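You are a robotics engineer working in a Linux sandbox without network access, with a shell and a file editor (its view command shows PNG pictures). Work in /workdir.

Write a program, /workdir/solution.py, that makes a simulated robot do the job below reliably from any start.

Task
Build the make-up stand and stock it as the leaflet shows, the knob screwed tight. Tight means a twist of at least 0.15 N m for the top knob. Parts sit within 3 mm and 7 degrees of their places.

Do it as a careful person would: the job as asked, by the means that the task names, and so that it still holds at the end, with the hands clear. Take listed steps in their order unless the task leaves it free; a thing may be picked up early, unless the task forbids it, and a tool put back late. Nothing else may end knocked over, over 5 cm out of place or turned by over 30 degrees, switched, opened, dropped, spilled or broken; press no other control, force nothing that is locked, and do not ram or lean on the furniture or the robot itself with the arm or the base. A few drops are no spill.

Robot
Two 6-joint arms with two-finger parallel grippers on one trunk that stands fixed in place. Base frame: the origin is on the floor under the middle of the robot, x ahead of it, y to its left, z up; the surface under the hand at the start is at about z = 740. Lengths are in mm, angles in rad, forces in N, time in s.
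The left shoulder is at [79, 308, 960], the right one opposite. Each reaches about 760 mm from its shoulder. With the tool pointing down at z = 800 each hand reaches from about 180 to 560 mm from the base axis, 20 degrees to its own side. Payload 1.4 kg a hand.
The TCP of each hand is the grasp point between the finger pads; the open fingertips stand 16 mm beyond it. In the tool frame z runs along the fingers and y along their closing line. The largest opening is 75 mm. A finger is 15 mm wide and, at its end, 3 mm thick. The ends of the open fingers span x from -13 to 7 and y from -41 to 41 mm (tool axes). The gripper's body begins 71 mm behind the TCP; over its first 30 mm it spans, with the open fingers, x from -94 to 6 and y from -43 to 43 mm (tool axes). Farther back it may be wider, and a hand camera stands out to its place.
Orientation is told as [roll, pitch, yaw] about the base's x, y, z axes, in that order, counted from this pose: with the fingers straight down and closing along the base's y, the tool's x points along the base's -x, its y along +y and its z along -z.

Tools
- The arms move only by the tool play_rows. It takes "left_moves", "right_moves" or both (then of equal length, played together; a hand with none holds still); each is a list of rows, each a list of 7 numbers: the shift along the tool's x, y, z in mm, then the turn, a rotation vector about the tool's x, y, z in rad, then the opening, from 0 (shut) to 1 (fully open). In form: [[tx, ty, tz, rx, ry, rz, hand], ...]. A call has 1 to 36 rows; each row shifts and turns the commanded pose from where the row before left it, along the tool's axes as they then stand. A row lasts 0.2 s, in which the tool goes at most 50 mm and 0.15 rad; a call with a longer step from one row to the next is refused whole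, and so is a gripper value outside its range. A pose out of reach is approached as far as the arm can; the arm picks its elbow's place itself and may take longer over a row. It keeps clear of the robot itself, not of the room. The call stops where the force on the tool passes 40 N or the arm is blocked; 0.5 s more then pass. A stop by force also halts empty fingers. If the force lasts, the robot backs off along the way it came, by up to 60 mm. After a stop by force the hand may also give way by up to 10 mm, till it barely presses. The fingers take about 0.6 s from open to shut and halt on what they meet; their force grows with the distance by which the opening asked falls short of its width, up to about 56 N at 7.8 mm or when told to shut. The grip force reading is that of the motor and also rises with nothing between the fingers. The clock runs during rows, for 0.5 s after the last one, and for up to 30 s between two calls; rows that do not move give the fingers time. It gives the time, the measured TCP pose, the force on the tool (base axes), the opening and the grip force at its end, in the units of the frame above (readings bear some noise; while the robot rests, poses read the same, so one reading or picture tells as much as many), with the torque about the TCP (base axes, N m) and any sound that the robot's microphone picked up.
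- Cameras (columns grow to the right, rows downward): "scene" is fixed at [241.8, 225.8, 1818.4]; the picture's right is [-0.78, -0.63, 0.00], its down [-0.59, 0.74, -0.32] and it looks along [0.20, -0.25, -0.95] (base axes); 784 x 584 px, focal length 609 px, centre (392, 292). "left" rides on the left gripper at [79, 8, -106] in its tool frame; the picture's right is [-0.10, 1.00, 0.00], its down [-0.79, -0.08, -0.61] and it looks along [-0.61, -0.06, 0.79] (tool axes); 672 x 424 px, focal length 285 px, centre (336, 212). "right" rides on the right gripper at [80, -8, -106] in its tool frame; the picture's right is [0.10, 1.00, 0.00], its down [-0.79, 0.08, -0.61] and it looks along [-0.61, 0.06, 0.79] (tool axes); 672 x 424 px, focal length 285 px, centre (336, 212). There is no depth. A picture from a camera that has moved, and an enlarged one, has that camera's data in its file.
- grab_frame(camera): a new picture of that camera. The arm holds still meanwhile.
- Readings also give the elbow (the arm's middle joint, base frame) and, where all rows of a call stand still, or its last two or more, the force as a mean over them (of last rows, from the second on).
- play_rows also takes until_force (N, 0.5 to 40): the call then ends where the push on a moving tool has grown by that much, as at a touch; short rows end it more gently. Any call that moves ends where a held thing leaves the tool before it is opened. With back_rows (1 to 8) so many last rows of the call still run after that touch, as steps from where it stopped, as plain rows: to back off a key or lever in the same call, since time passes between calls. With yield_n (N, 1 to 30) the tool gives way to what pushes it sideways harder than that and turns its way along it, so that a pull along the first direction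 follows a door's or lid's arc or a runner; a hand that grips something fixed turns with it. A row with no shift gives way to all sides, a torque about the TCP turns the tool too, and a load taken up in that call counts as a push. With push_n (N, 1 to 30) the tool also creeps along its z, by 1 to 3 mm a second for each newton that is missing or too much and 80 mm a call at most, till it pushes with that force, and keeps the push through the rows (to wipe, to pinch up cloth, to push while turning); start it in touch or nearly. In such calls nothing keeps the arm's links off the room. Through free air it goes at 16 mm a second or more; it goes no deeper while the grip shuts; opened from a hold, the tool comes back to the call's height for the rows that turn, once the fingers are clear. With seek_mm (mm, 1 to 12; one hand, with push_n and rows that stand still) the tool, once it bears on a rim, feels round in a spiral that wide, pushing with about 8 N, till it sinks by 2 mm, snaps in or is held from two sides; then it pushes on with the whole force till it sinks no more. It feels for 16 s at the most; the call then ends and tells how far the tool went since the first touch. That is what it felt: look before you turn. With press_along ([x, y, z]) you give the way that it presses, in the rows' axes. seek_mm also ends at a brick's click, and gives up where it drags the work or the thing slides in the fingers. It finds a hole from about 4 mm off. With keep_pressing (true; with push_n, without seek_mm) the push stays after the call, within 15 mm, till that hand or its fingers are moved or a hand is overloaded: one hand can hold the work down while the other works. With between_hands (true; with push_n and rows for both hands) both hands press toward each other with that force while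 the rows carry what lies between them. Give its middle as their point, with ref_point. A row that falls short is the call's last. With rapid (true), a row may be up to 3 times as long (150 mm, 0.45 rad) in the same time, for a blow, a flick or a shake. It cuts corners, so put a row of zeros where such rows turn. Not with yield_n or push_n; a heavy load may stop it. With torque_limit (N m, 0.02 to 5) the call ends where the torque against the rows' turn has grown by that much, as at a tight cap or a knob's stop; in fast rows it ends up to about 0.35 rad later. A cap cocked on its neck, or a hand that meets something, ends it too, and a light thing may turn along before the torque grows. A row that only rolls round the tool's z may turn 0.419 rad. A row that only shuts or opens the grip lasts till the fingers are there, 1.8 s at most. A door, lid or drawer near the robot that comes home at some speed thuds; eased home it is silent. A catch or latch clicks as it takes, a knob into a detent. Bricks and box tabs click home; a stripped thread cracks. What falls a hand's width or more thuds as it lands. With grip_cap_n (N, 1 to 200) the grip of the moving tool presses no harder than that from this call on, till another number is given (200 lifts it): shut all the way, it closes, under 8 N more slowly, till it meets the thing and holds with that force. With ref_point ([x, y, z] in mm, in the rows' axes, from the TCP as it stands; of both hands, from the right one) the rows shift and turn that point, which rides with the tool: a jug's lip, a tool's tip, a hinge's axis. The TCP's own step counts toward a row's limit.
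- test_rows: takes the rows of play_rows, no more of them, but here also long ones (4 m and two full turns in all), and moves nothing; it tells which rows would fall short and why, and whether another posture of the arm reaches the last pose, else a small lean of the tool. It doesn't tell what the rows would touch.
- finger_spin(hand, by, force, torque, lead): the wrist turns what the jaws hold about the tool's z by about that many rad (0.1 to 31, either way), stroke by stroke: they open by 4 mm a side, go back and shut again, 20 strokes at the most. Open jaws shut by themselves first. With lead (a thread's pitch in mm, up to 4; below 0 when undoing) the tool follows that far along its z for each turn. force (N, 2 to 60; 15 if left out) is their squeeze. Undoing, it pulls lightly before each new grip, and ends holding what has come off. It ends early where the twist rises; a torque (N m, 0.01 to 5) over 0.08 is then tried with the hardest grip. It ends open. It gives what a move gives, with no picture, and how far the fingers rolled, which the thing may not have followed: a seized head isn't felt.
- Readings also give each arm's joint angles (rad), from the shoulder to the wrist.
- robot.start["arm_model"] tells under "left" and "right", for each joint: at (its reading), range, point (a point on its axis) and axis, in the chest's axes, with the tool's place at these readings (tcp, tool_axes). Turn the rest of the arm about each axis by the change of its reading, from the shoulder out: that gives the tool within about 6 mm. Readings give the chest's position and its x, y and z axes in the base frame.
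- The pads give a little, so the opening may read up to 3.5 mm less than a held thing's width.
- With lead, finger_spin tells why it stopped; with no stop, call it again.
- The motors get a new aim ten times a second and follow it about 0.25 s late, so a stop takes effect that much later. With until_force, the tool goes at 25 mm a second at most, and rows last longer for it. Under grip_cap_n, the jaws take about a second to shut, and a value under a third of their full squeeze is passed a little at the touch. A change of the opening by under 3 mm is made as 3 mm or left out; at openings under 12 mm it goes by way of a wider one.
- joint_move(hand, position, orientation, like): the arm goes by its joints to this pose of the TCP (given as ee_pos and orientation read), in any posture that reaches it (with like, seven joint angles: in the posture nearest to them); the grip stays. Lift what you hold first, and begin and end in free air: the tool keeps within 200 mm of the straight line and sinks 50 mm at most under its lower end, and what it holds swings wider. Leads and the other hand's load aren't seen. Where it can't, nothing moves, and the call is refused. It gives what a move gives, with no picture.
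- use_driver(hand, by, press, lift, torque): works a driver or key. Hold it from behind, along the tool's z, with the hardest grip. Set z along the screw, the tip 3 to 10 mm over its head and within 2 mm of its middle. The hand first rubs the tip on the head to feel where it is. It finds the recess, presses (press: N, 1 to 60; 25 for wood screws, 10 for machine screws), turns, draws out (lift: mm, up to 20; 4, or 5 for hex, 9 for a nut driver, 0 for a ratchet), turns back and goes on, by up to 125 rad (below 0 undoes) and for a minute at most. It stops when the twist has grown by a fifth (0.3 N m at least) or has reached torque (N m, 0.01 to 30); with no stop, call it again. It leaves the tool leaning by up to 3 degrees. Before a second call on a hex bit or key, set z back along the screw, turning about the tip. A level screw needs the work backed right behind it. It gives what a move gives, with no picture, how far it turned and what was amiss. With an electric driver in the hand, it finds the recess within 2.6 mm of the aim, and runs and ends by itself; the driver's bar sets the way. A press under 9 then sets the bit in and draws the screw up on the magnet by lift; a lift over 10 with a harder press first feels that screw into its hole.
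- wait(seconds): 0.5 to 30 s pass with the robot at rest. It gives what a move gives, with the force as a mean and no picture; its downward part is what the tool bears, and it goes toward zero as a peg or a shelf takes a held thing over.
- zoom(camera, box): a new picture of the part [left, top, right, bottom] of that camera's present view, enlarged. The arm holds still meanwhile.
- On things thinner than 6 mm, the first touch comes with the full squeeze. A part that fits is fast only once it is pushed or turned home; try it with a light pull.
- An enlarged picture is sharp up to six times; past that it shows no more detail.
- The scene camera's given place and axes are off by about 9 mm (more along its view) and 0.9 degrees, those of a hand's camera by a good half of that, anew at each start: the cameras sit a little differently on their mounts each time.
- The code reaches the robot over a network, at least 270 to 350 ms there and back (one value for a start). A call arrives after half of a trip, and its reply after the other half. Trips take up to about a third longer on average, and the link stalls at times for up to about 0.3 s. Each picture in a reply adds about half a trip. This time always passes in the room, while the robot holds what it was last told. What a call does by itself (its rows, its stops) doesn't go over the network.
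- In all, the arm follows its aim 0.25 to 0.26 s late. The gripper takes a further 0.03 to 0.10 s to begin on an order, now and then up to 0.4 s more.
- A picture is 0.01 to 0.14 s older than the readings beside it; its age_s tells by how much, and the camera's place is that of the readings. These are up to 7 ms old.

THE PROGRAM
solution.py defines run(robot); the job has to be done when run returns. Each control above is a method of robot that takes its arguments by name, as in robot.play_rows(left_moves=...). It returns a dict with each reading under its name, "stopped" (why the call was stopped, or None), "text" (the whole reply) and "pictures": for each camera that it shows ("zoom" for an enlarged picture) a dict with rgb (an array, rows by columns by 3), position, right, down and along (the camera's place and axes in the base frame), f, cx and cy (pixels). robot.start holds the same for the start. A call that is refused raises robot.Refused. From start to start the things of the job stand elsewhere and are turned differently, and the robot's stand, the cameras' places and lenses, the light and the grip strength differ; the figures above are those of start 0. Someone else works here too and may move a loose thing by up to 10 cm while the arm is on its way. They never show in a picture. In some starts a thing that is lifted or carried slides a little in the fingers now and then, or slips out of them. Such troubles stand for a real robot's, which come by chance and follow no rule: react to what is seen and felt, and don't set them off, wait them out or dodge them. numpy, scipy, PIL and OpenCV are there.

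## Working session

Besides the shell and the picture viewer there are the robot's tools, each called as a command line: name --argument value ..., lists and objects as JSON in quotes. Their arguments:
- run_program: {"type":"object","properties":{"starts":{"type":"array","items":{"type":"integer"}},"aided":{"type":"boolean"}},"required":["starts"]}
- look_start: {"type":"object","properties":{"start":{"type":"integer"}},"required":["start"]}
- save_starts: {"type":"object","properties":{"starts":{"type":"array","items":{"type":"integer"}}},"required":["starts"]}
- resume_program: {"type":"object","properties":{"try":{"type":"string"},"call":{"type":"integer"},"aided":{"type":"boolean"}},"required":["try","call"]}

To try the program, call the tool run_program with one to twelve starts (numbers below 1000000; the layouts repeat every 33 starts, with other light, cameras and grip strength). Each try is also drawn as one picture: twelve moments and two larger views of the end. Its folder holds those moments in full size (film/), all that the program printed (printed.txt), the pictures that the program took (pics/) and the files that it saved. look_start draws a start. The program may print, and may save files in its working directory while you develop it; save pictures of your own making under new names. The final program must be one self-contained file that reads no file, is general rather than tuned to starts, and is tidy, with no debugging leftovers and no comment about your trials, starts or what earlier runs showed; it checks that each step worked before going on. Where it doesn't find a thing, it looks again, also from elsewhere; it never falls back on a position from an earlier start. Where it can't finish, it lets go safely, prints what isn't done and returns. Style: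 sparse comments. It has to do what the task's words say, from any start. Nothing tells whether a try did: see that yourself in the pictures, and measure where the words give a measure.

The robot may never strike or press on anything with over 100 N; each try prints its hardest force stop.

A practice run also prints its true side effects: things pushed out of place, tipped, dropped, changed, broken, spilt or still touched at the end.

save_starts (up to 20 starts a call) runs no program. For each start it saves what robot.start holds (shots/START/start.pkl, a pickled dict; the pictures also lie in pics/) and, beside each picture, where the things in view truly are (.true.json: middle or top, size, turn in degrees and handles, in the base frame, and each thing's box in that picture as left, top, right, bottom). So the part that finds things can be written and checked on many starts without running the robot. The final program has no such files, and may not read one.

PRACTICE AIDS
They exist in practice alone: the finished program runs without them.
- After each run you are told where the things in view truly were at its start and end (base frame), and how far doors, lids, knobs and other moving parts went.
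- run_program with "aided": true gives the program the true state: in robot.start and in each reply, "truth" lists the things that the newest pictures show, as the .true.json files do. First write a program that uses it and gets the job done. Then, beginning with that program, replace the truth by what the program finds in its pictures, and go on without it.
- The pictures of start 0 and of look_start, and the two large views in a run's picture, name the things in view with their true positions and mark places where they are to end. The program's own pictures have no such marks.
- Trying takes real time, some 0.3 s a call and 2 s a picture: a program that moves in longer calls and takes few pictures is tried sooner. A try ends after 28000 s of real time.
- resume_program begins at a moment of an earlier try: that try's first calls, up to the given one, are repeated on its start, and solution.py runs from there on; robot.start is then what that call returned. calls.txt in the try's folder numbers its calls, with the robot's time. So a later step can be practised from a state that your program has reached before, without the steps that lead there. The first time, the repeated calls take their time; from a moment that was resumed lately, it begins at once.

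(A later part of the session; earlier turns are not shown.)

View /workdir/runs/002_start0/pics/001_zoom.png

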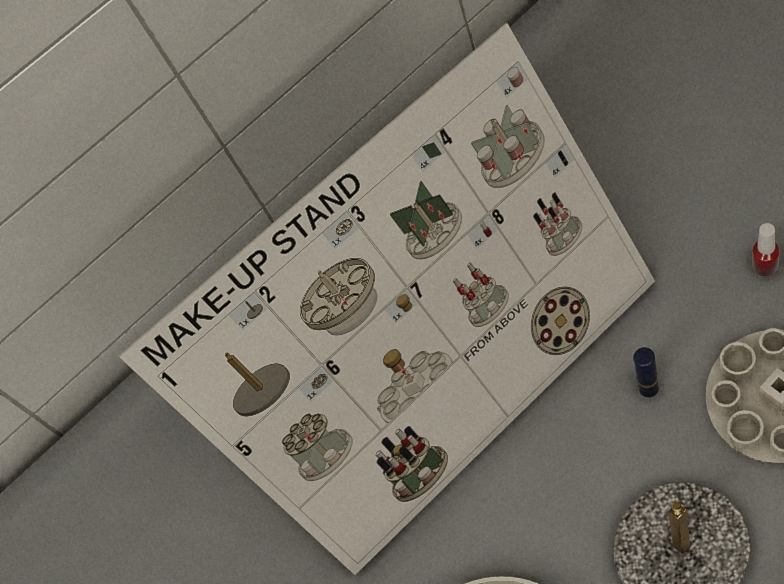

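View /workdir/runs/002_start0/pics/002_zoom.png

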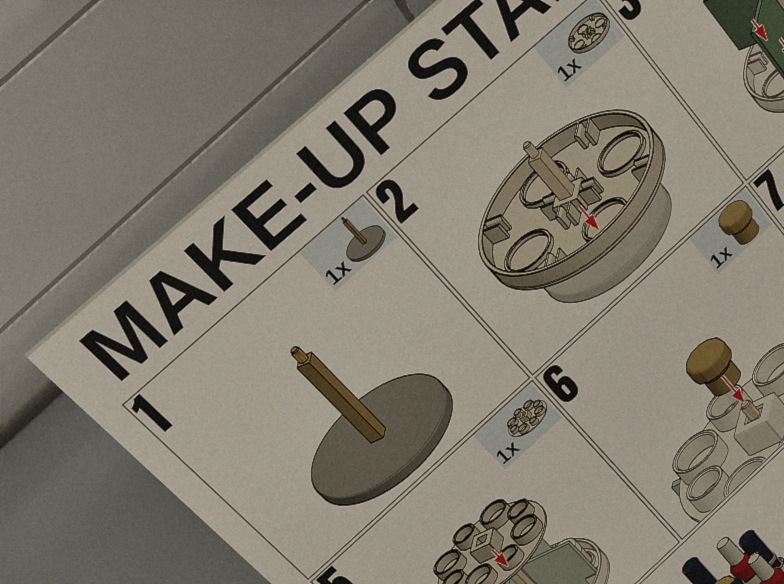

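View /workdir/runs/002_start0/pics/003_zoom.png

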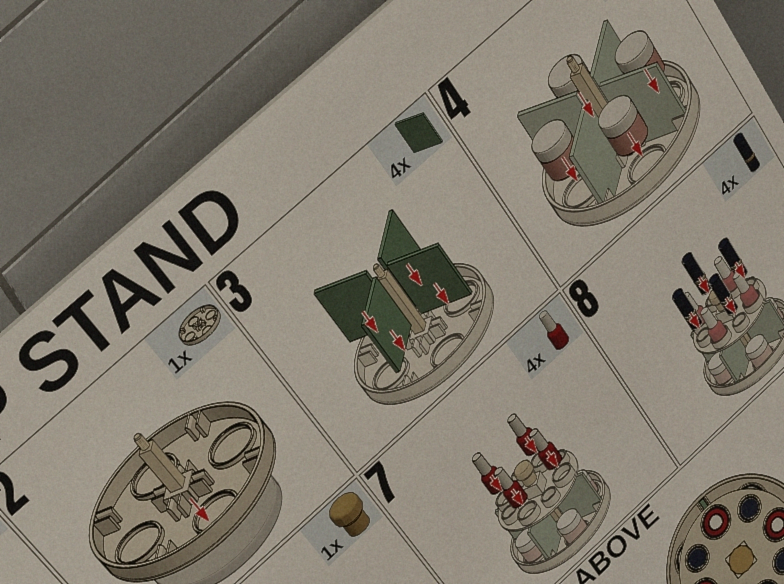

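View /workdir/runs/002_start0/pics/004_zoom.png

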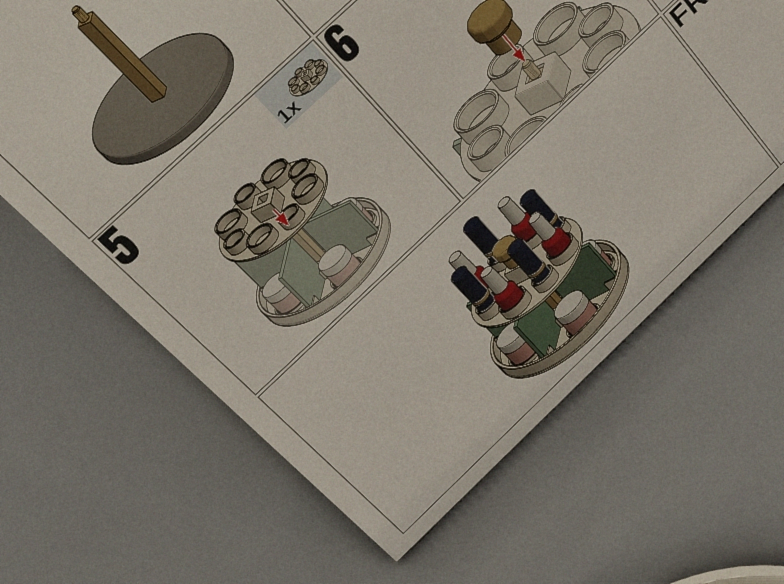

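View /workdir/runs/002_start0/pics/005_zoom.png

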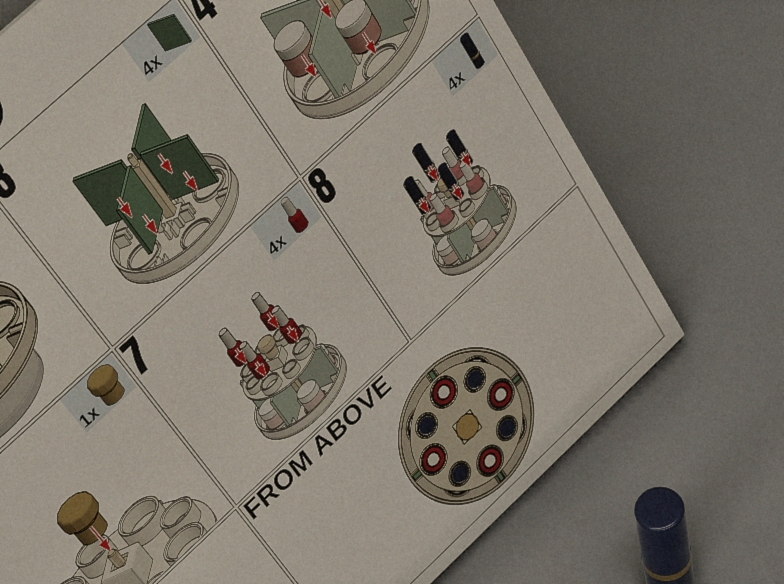

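View /workdir/runs/002_start0/pics/006_zoom.png

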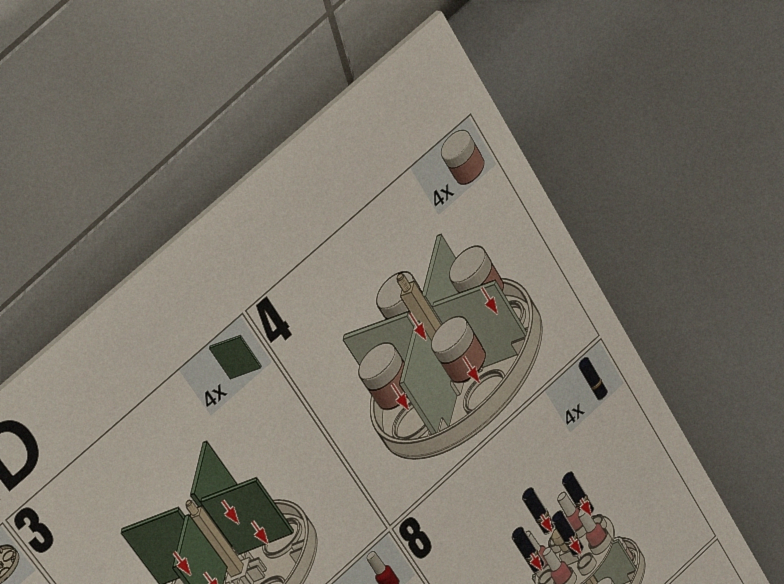

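View /workdir/runs/002_start0/pics/007_zoom.png

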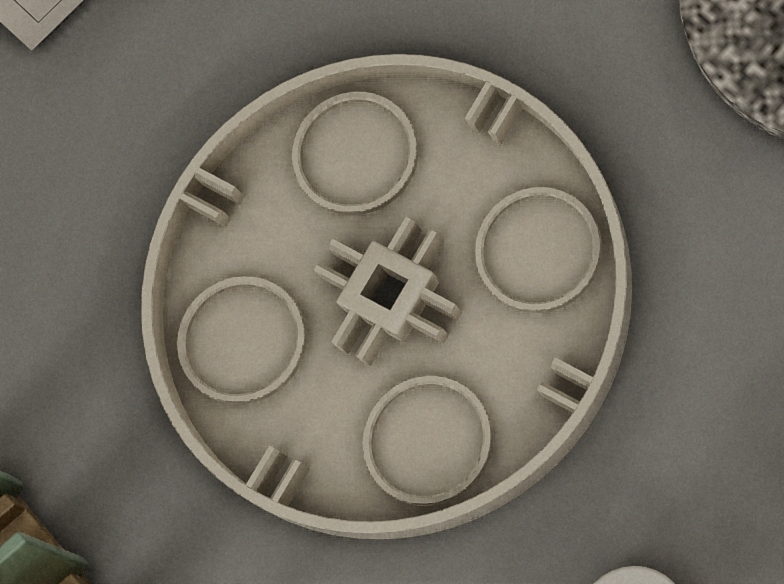

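View /workdir/runs/002_start0/pics/008_zoom.png

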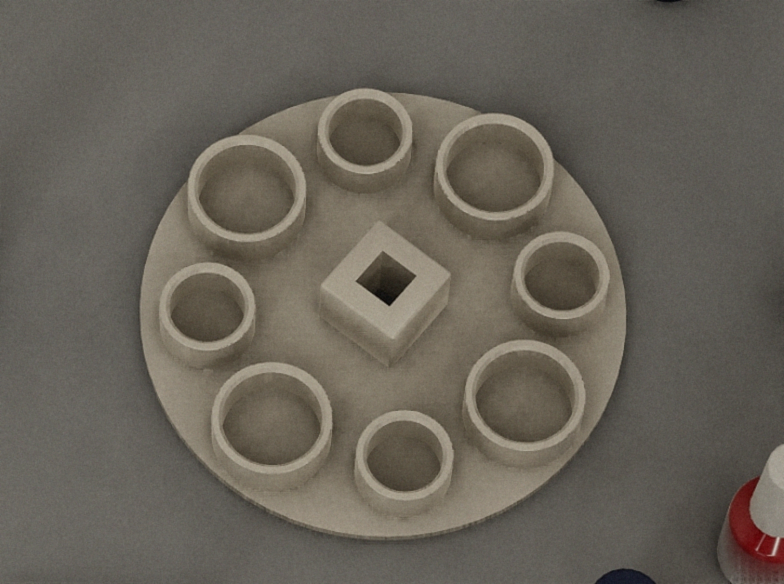

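View /workdir/runs/002_start0/pics/009_zoom.png

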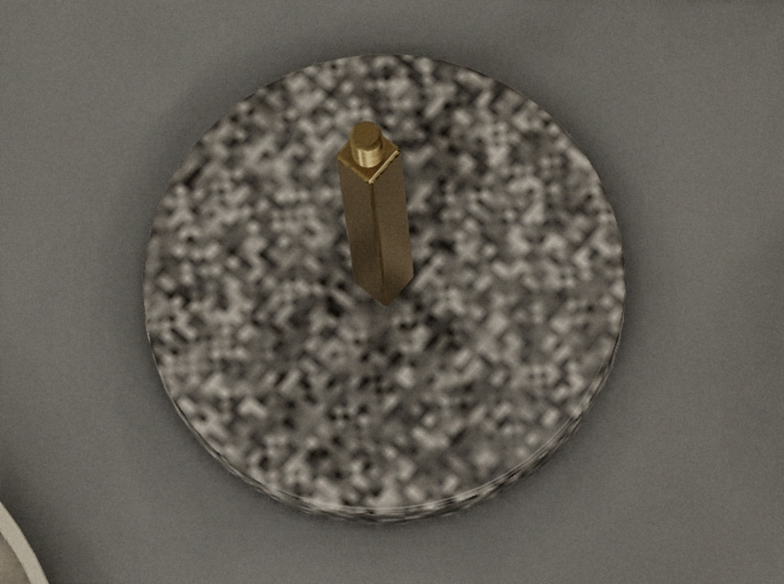

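View /workdir/runs/002_start0/pics/010_zoom.png

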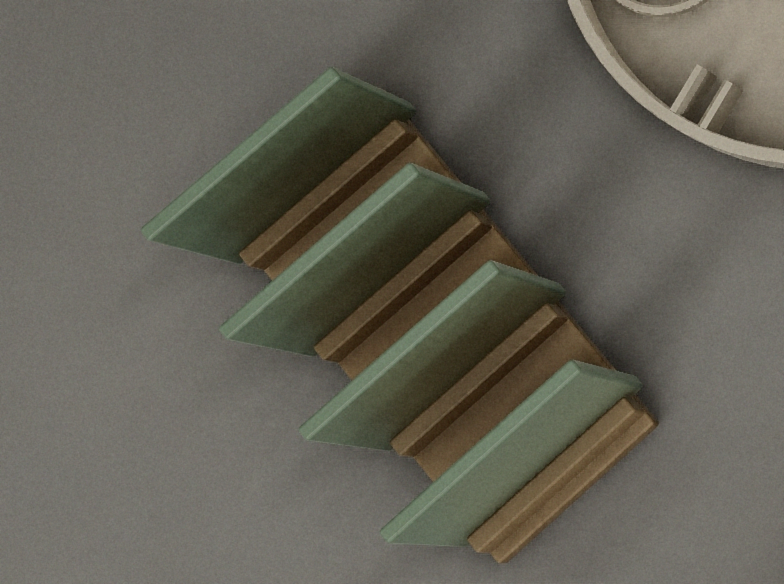

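```bash
cd /workdir; mkdir -p tmp; cat > tmp/mont.py <<'EOF'
import sys,cv2,numpy as np
def montage(files,out,cols=2,scale=1.0):
    ims=[cv2.imread(f) if isinstance(f,str) else f for f in files]
    ims=[cv2.resize(i,None,fx=scale,fy=scale,interpolation=cv2.INTER_AREA) if scale!=1 else i for i in ims]
    h=max(i.shape[0] for i in ims);w=max(i.shape[1] for i in ims)
    rows=(len(ims)+cols-1)//cols
    M=np.zeros((rows*h,cols*w,3),np.uint8)
    for k,i in enumerate(ims):
        M[k//cols*h:k//cols*h+i.shape[0],k%cols*w:k%cols*w+i.shape[1]]=i
    cv2.imwrite(out,M)
if __name__=='__main__':
    montage(sys.argv[4:],sys.argv[1],int(sys.argv[2]),float(sys.argv[3]))
EOF
python3 - <<'EOF'
import pickle,json,numpy as np,cv2,sys
sys.path.insert(0,'tmp')
from mont import montage
ims=[]
for s in range(20):
    d=pickle.load(open(f'shots/{s}/start.pkl','rb'))
    p=d['pictures']['scene']
    ims.append(p['rgb'][:,:,::-1].copy())
    print(s,p['position'],p['along'],p['f'],d['left_ee_pos'],d['right_ee_pos'],d['chest position'],d['chest axes'][0])
    t=json.load(open(f'shots/{s}/pics/000_scene.true.json'))['things']
    seen=set()
    for x in t:
        if x['name'] not in seen:
            seen.add(x['name']);print('    ',x['name'],sum(y['name']==x['name'] for y in t),x['centre'],x['size'],x['yaw'],x['foot_top_z'])
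for k in range(0,20,6):
    montage(ims[k:k+6],f'tmp/m{k//6}.png',3,0.85)
EOF
```

```text
0 [ 241.8  225.8 1818.4] [ 0.1998 -0.2487 -0.9478] 608.9 [292.1, 413.3, 962.3] [303.9, -253.0, 963.4] [-0.2, 0.1, 959.9] [1.0, -0.0002, 0.0]
     large tier 1 [543.0, 198.0, 750.0] [176.0, 176.0, 20.0] 12.0 [740.0, 760.0]
     small tier 1 [520.0, -185.0, 753.0] [146.0, 146.0, 26.0] -90.0 [740.0, 766.0]
     divider panel 4 [490.0, 382.0, 786.0] [69.0, 5.0, 76.0] -97.0 [748.0, 824.0]
     night cream jar 4 [361.0, 344.0, 759.0] [39.0, 39.0, 38.0] -86.0 [740.0, 778.0]
     nail varnish bottle 3 [347.0, 53.0, 774.0] [28.0, 28.0, 68.0] 119.0 [740.0, 808.0]
     navy lipstick 3 [416.0, -269.0, 776.0] [21.0, 21.0, 72.0] -115.0 [740.0, 812.0]
1 [-597.9 1086.2 1853.9] [ 0.6146 -0.5641 -0.5514] 802.3 [278.3, 437.0, 961.8] [304.2, -137.3, 964.0] [0.1, 0.0, 959.9] [1.0, -0.0002, 0.0]
     large tier 1 [553.0, 284.0, 750.0] [176.0, 176.0, 20.0] 2.0 [740.0, 760.0]
     small tier 1 [589.0, -160.0, 753.0] [146.0, 146.0, 26.0] 177.0 [740.0, 766.0]
     divider panel 4 [452.0, 461.0, 786.0] [69.0, 5.0, 76.0] -98.0 [748.0, 824.0]
     night cream jar 4 [666.0, 449.0, 759.0] [39.0, 39.0, 38.0] 64.0 [740.0, 778.0]
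     nail varnish bottle 3 [594.0, 29.0, 774.0] [28.0, 28.0, 68.0] -178.0 [740.0, 808.0]
     navy lipstick 3 [347.0, -249.0, 776.0] [21.0, 21.0, 72.0] -141.0 [740.0, 812.0]
2 [  38.   887.6 2243.3] [ 0.2377 -0.546  -0.8034] 802.3 [307.8, 368.6, 960.6] [316.9, -405.3, 994.5] [-0.0, 0.0, 960.1] [1.0, -0.0002, 0.0]
     large tier 1 [537.0, 88.0, 750.0] [176.0, 176.0, 20.0] -85.0 [740.0, 760.0]
     small tier 1 [520.0, -275.0, 753.0] [146.0, 146.0, 26.0] -95.0 [740.0, 766.0]
     divider panel 4 [449.0, 256.0, 786.0] [69.0, 5.0, 76.0] -82.0 [748.0, 824.0]
     night cream jar 4 [361.0, 271.0, 759.0] [39.0, 39.0, 38.0] 10.0 [740.0, 778.0]
     nail varnish bottle 3 [347.0, -42.0, 774.0] [28.0, 28.0, 68.0] 129.0 [740.0, 808.0]
     navy lipstick 3 [637.0, -313.0, 776.0] [21.0, 21.0, 72.0] -164.0 [740.0, 812.0]
3 [ 453.4  732.4 1510.8] [ 0.0558 -0.6956 -0.7163] 527.3 [308.7, 364.6, 960.3] [311.5, -332.8, 990.8] [-0.1, -0.1, 959.9] [1.0, -0.0002, 0.0]
     large tier 1 [494.0, 188.0, 750.0] [176.0, 176.0, 20.0] 89.0 [740.0, 760.0]
     small tier 1 [556.0, -169.0, 753.0] [146.0, 146.0, 26.0] -84.0 [740.0, 766.0]
     divider panel 4 [504.0, 359.0, 786.0] [69.0, 5.0, 76.0] -99.0 [748.0, 824.0]
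     night cream jar 4 [500.0, 439.0, 759.0] [39.0, 39.0, 38.0] -152.0 [740.0, 778.0]
     nail varnish bottle 3 [615.0, -393.0, 774.0] [28.0, 28.0, 68.0] -1.0 [740.0, 808.0]
     navy lipstick 3 [608.0, -338.0, 776.0] [21.0, 21.0, 72.0] -139.0 [740.0, 812.0]
4 [ 352.4 -595.1 1665. ] [ 0.1253  0.478  -0.8694] 604.5 [291.6, 406.6, 962.4] [322.4, -228.4, 963.8] [0.1, -0.1, 960.0] [1.0, -0.0002, 0.0]
     large tier 1 [527.0, 138.0, 750.0] [176.0, 176.0, 20.0] -82.0 [740.0, 760.0]
     small tier 1 [591.0, -253.0, 753.0] [146.0, 146.0, 26.0] -168.0 [740.0, 766.0]
     divider panel 4 [490.0, 338.0, 786.0] [69.0, 5.0, 76.0] -89.0 [748.0, 824.0]
     night cream jar 4 [674.0, 213.0, 759.0] [39.0, 39.0, 38.0] -87.0 [740.0, 778.0]
     nail varnish bottle 3 [373.0, -35.0, 774.0] [28.0, 28.0, 68.0] -27.0 [740.0, 808.0]
     navy lipstick 3 [749.0, -256.0, 776.0] [21.0, 21.0, 72.0] -153.0 [740.0, 812.0]
5 [ 392.   777.7 1606.8] [ 0.095  -0.6211 -0.7779] 635.9 [277.5, 572.7, 963.8] [287.9, -418.4, 1001.1] [-0.1, -0.1, 959.9] [1.0, -0.0002, 0.0]
     large tier 1 [565.0, 327.0, 750.0] [176.0, 176.0, 20.0] -88.0 [740.0, 760.0]
     small tier 1 [646.0, -75.0, 753.0] [146.0, 146.0, 26.0] -79.0 [740.0, 766.0]
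     divider panel 4 [486.0, 477.0, 786.0] [69.0, 5.0, 76.0] -92.0 [748.0, 824.0]
     night cream jar 4 [660.0, 506.0, 759.0] [39.0, 39.0, 38.0] 32.0 [740.0, 778.0]
     nail varnish bottle 3 [452.0, -169.0, 774.0] [28.0, 28.0, 68.0] 47.0 [740.0, 808.0]
     navy lipstick 3 [420.0, -270.0, 776.0] [21.0, 21.0, 72.0] 101.0 [740.0, 812.0]
6 [ 143.8  676.9 1635.3] [ 0.2133 -0.543  -0.8122] 642.6 [286.0, 173.2, 1015.7] [263.0, -73.4, 1003.5] [-0.0, -0.2, 960.1] [1.0, -0.0002, 0.0]
     large tier 1 [470.0, 310.0, 750.0] [176.0, 176.0, 20.0] -87.0 [740.0, 760.0]
     small tier 1 [480.0, -85.0, 753.0] [146.0, 146.0, 26.0] -79.0 [740.0, 766.0]
     divider panel 4 [368.0, 451.0, 786.0] [69.0, 5.0, 76.0] -68.0 [748.0, 824.0]
     night cream jar 4 [304.0, 449.0, 759.0] [39.0, 39.0, 38.0] -62.0 [740.0, 778.0]
     nail varnish bottle 3 [573.0, 134.0, 774.0] [28.0, 28.0, 68.0] 74.0 [740.0, 808.0]
     navy lipstick 3 [550.0, 55.0, 776.0] [21.0, 21.0, 72.0] -134.0 [740.0, 812.0]
7 [ 112.8 -444.5 1639.2] [ 0.308   0.4379 -0.8446] 580.5 [270.8, 446.7, 962.7] [343.1, -196.0, 964.0] [-0.1, -0.1, 960.1] [1.0, -0.0002, 0.0]
     large tier 1 [542.0, 238.0, 750.0] [176.0, 176.0, 20.0] -88.0 [740.0, 760.0]
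     small tier 1 [515.0, -128.0, 753.0] [146.0, 146.0, 26.0] -77.0 [740.0, 766.0]
     divider panel 4 [463.0, 388.0, 786.0] [69.0, 5.0, 76.0] -77.0 [748.0, 824.0]
     night cream jar 4 [352.0, 416.0, 759.0] [39.0, 39.0, 38.0] 125.0 [740.0, 778.0]
     nail varnish bottle 4 [356.0, 151.0, 774.0] [28.0, 28.0, 68.0] -54.0 [740.0, 808.0]
     navy lipstick 2 [498.0, -300.0, 776.0] [21.0, 21.0, 72.0] -36.0 [740.0, 812.0]
8 [ -61.1  426.9 1670.1] [ 0.4028 -0.394  -0.8261] 625.1 [299.5, 393.8, 961.2] [279.7, -279.5, 1026.5] [0.0, 0.1, 960.0] [1.0, -0.0002, 0.0]
     large tier 1 [481.0, 228.0, 750.0] [176.0, 176.0, 20.0] -87.0 [740.0, 760.0]
     small tier 1 [414.0, -126.0, 753.0] [146.0, 146.0, 26.0] -179.0 [740.0, 766.0]
     divider panel 4 [418.0, 425.0, 786.0] [69.0, 5.0, 76.0] -60.0 [748.0, 824.0]
     night cream jar 4 [313.0, 436.0, 759.0] [39.0, 39.0, 38.0] 61.0 [740.0, 778.0]
     nail varnish bottle 3 [270.0, -229.0, 774.0] [28.0, 28.0, 68.0] -148.0 [740.0, 808.0]
     navy lipstick 3 [490.0, -356.0, 776.0] [21.0, 21.0, 72.0] -28.0 [740.0, 812.0]
9 [ 396.1 -637.1 1624.6] [ 0.0329  0.5456 -0.8374] 553.9 [278.3, 434.8, 992.9] [287.5, -170.6, 987.1] [0.1, 0.1, 959.9] [1.0, -0.0002, 0.0]
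     large tier 1 [543.0, 208.0, 750.0] [176.0, 176.0, 20.0] -66.0 [740.0, 760.0]
     small tier 1 [567.0, -218.0, 753.0] [146.0, 146.0, 26.0] 36.0 [740.0, 766.0]
     divider panel 4 [409.0, 379.0, 786.0] [69.0, 5.0, 76.0] -68.0 [748.0, 824.0]
     night cream jar 4 [619.0, 397.0, 759.0] [39.0, 39.0, 38.0] -11.0 [740.0, 778.0]
     nail varnish bottle 3 [365.0, -14.0, 774.0] [28.0, 28.0, 68.0] 2.0 [740.0, 808.0]
     navy lipstick 3 [460.0, -484.0, 776.0] [21.0, 21.0, 72.0] 40.0 [740.0, 812.0]
10 [ -11.1  735.1 1482.3] [ 0.4587 -0.5898 -0.6646] 734.6 [337.4, 205.1, 985.3] [291.3, -413.3, 1000.0] [-0.1, 0.1, 960.0] [1.0, -0.0002, 0.0]
     large tier 1 [544.0, 306.0, 750.0] [176.0, 176.0, 20.0] -84.0 [740.0, 760.0]
     small tier 1 [533.0, -121.0, 753.0] [146.0, 146.0, 26.0] -90.0 [740.0, 766.0]
     divider panel 4 [515.0, 453.0, 786.0] [69.0, 5.0, 76.0] -87.0 [748.0, 824.0]
     night cream jar 4 [479.0, 541.0, 759.0] [39.0, 39.0, 38.0] 127.0 [740.0, 778.0]
     nail varnish bottle 3 [383.0, 274.0, 774.0] [28.0, 28.0, 68.0] -123.0 [740.0, 808.0]
     navy lipstick 3 [329.0, 78.0, 776.0] [21.0, 21.0, 72.0] 167.0 [740.0, 812.0]
11 [ 358.8  692.5 1559.7] [ 0.0851 -0.6634 -0.7434] 503.7 [312.1, 354.7, 961.1] [288.7, -313.9, 1016.0] [-0.1, 0.1, 960.0] [1.0, -0.0002, 0.0]
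     large tier 1 [495.0, 145.0, 750.0] [176.0, 176.0, 20.0] -85.0 [740.0, 760.0]
     small tier 1 [417.0, -233.0, 753.0] [146.0, 146.0, 26.0] -86.0 [740.0, 766.0]
     divider panel 4 [441.0, 303.0, 786.0] [69.0, 5.0, 76.0] -76.0 [748.0, 824.0]
     night cream jar 4 [347.0, 159.0, 759.0] [39.0, 39.0, 38.0] -161.0 [740.0, 778.0]
     nail varnish bottle 3 [458.0, -368.0, 774.0] [28.0, 28.0, 68.0] -69.0 [740.0, 808.0]
     navy lipstick 3 [553.0, -77.0, 776.0] [21.0, 21.0, 72.0] -50.0 [740.0, 812.0]
12 [ 265.3   81.9 1836.5] [ 0.1984 -0.048  -0.9789] 638.2 [343.1, 197.9, 963.8] [319.0, -99.4, 964.0] [0.0, -0.1, 960.0] [1.0, 0.0, 0.0]
     large tier 1 [591.0, 247.0, 750.0] [176.0, 176.0, 20.0] 4.0 [740.0, 760.0]
     small tier 1 [519.0, -166.0, 753.0] [146.0, 146.0, 26.0] -112.0 [740.0, 766.0]
     divider panel 4 [460.0, 396.0, 786.0] [69.0, 5.0, 76.0] -77.0 [748.0, 824.0]
     night cream jar 4 [380.0, 342.0, 759.0] [39.0, 39.0, 38.0] -165.0 [740.0, 778.0]
     nail varnish bottle 3 [438.0, -32.0, 774.0] [28.0, 28.0, 68.0] 107.0 [740.0, 808.0]
     navy lipstick 3 [602.0, -389.0, 776.0] [21.0, 21.0, 72.0] -6.0 [740.0, 812.0]
13 [  25.8  754.  1983.4] [ 0.1848 -0.5003 -0.8459] 760.3 [288.4, 415.0, 959.8] [322.0, -229.2, 963.4] [0.0, -0.0, 959.9] [1.0, -0.0002, 0.0]
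     large tier 1 [425.0, 258.0, 750.0] [176.0, 176.0, 20.0] 173.0 [740.0, 760.0]
     small tier 1 [390.0, -151.0, 753.0] [146.0, 146.0, 26.0] -77.0 [740.0, 766.0]
     divider panel 4 [343.0, 410.0, 786.0] [69.0, 5.0, 76.0] -90.0 [748.0, 824.0]
     night cream jar 4 [230.0, 442.0, 759.0] [39.0, 39.0, 38.0] -159.0 [740.0, 778.0]
     nail varnish bottle 3 [495.0, 13.0, 774.0] [28.0, 28.0, 68.0] -88.0 [740.0, 808.0]
     navy lipstick 3 [514.0, -200.0, 776.0] [21.0, 21.0, 72.0] 152.0 [740.0, 812.0]
14 [-144.5 1378.8 1709.1] [ 0.336  -0.7854 -0.5199] 802.3 [258.6, 462.2, 962.8] [319.1, -98.3, 964.4] [0.2, -0.0, 959.9] [1.0, 0.0, 0.0]
     large tier 1 [564.0, 234.0, 750.0] [176.0, 176.0, 20.0] 170.0 [740.0, 760.0]
     small tier 1 [523.0, -115.0, 753.0] [146.0, 146.0, 26.0] 179.0 [740.0, 766.0]
     divider panel 4 [375.0, 411.0, 786.0] [69.0, 5.0, 76.0] -99.0 [748.0, 824.0]
     night cream jar 4 [628.0, 386.0, 759.0] [39.0, 39.0, 38.0] -177.0 [740.0, 778.0]
     nail varnish bottle 3 [660.0, 36.0, 774.0] [28.0, 28.0, 68.0] 90.0 [740.0, 808.0]
     navy lipstick 3 [437.0, -312.0, 776.0] [21.0, 21.0, 72.0] 9.0 [740.0, 812.0]
15 [ 203.5  709.  1696.5] [ 0.2073 -0.4923 -0.8454] 684.0 [230.3, 493.8, 1027.7] [322.7, -86.5, 964.0] [0.0, 0.0, 960.0] [1.0, 0.0, 0.0]
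     large tier 1 [613.0, 278.0, 750.0] [176.0, 176.0, 20.0] -90.0 [740.0, 760.0]
     small tier 1 [679.0, -161.0, 753.0] [146.0, 146.0, 26.0] -94.0 [740.0, 766.0]
     divider panel 4 [501.0, 448.0, 786.0] [69.0, 5.0, 76.0] -89.0 [748.0, 824.0]
     night cream jar 4 [345.0, 361.0, 759.0] [39.0, 39.0, 38.0] -17.0 [740.0, 778.0]
     nail varnish bottle 3 [496.0, -13.0, 774.0] [28.0, 28.0, 68.0] -72.0 [740.0, 808.0]
     navy lipstick 3 [382.0, -159.0, 776.0] [21.0, 21.0, 72.0] -101.0 [740.0, 812.0]
16 [ 150.9 -479.3 1638.7] [ 0.1969  0.538  -0.8196] 621.5 [268.6, 448.2, 962.9] [292.3, -159.1, 987.8] [0.1, 0.1, 959.8] [1.0, -0.0002, 0.0]
     large tier 1 [489.0, 310.0, 750.0] [176.0, 176.0, 20.0] 166.0 [740.0, 760.0]
     small tier 1 [464.0, -72.0, 753.0] [146.0, 146.0, 26.0] -106.0 [740.0, 766.0]
     divider panel 4 [415.0, 475.0, 786.0] [69.0, 5.0, 76.0] -78.0 [748.0, 824.0]
     night cream jar 3 [304.0, 465.0, 759.0] [39.0, 39.0, 38.0] 35.0 [740.0, 778.0]
     nail varnish bottle 4 [321.0, 168.0, 774.0] [28.0, 28.0, 68.0] 167.0 [740.0, 808.0]
     navy lipstick 3 [335.0, -300.0, 776.0] [21.0, 21.0, 72.0] 9.0 [740.0, 812.0]
17 [  94.   76. 1772.] [ 0.2948 -0.0966 -0.9507] 701.6 [303.1, 384.8, 963.7] [332.3, -312.6, 963.2] [0.0, 0.1, 960.1] [1.0, -0.0002, 0.0]
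     large tier 1 [507.0, 124.0, 750.0] [176.0, 176.0, 20.0] -177.0 [740.0, 760.0]
     small tier 1 [446.0, -262.0, 753.0] [146.0, 146.0, 26.0] 87.0 [740.0, 766.0]
     divider panel 4 [393.0, 310.0, 786.0] [69.0, 5.0, 76.0] -90.0 [748.0, 824.0]
     night cream jar 4 [329.0, 292.0, 759.0] [39.0, 39.0, 38.0] 119.0 [740.0, 778.0]
     nail varnish bottle 3 [334.0, 103.0, 774.0] [28.0, 28.0, 68.0] -29.0 [740.0, 808.0]
     navy lipstick 3 [329.0, -485.0, 776.0] [21.0, 21.0, 72.0] -78.0 [740.0, 812.0]
18 [ 315.  -465.5 1707.2] [ 0.1693  0.493  -0.8534] 623.0 [313.0, 240.6, 963.4] [286.7, -415.2, 963.4] [-0.2, 0.0, 960.0] [1.0, -0.0002, 0.0]
     large tier 1 [615.0, 321.0, 750.0] [176.0, 176.0, 20.0] -90.0 [740.0, 760.0]
     small tier 1 [621.0, -65.0, 753.0] [146.0, 146.0, 26.0] -100.0 [740.0, 766.0]
     divider panel 4 [472.0, 499.0, 786.0] [69.0, 5.0, 76.0] -81.0 [748.0, 824.0]
     night cream jar 4 [481.0, 359.0, 759.0] [39.0, 39.0, 38.0] -126.0 [740.0, 778.0]
     nail varnish bottle 3 [430.0, -21.0, 774.0] [28.0, 28.0, 68.0] -49.0 [740.0, 808.0]
     navy lipstick 3 [418.0, -153.0, 776.0] [21.0, 21.0, 72.0] -155.0 [740.0, 812.0]
19 [-369.8  960.1 2097.8] [ 0.4741 -0.5435 -0.6927] 802.3 [272.9, 445.4, 961.8] [247.2, -478.9, 1009.0] [-0.1, 0.1, 959.8] [1.0, -0.0002, 0.0]
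     large tier 1 [574.0, 247.0, 750.0] [176.0, 176.0, 20.0] -96.0 [740.0, 760.0]
     small tier 1 [573.0, -156.0, 753.0] [146.0, 146.0, 26.0] -63.0 [740.0, 766.0]
     divider panel 4 [443.0, 399.0, 786.0] [69.0, 5.0, 76.0] -92.0 [748.0, 824.0]
     night cream jar 4 [421.0, 274.0, 759.0] [39.0, 39.0, 38.0] -21.0 [740.0, 778.0]
     nail varnish bottle 3 [591.0, 26.0, 774.0] [28.0, 28.0, 68.0] 170.0 [740.0, 808.0]
     navy lipstick 3 [525.0, -312.0, 776.0] [21.0, 21.0, 72.0] -154.0 [740.0, 812.0]
```

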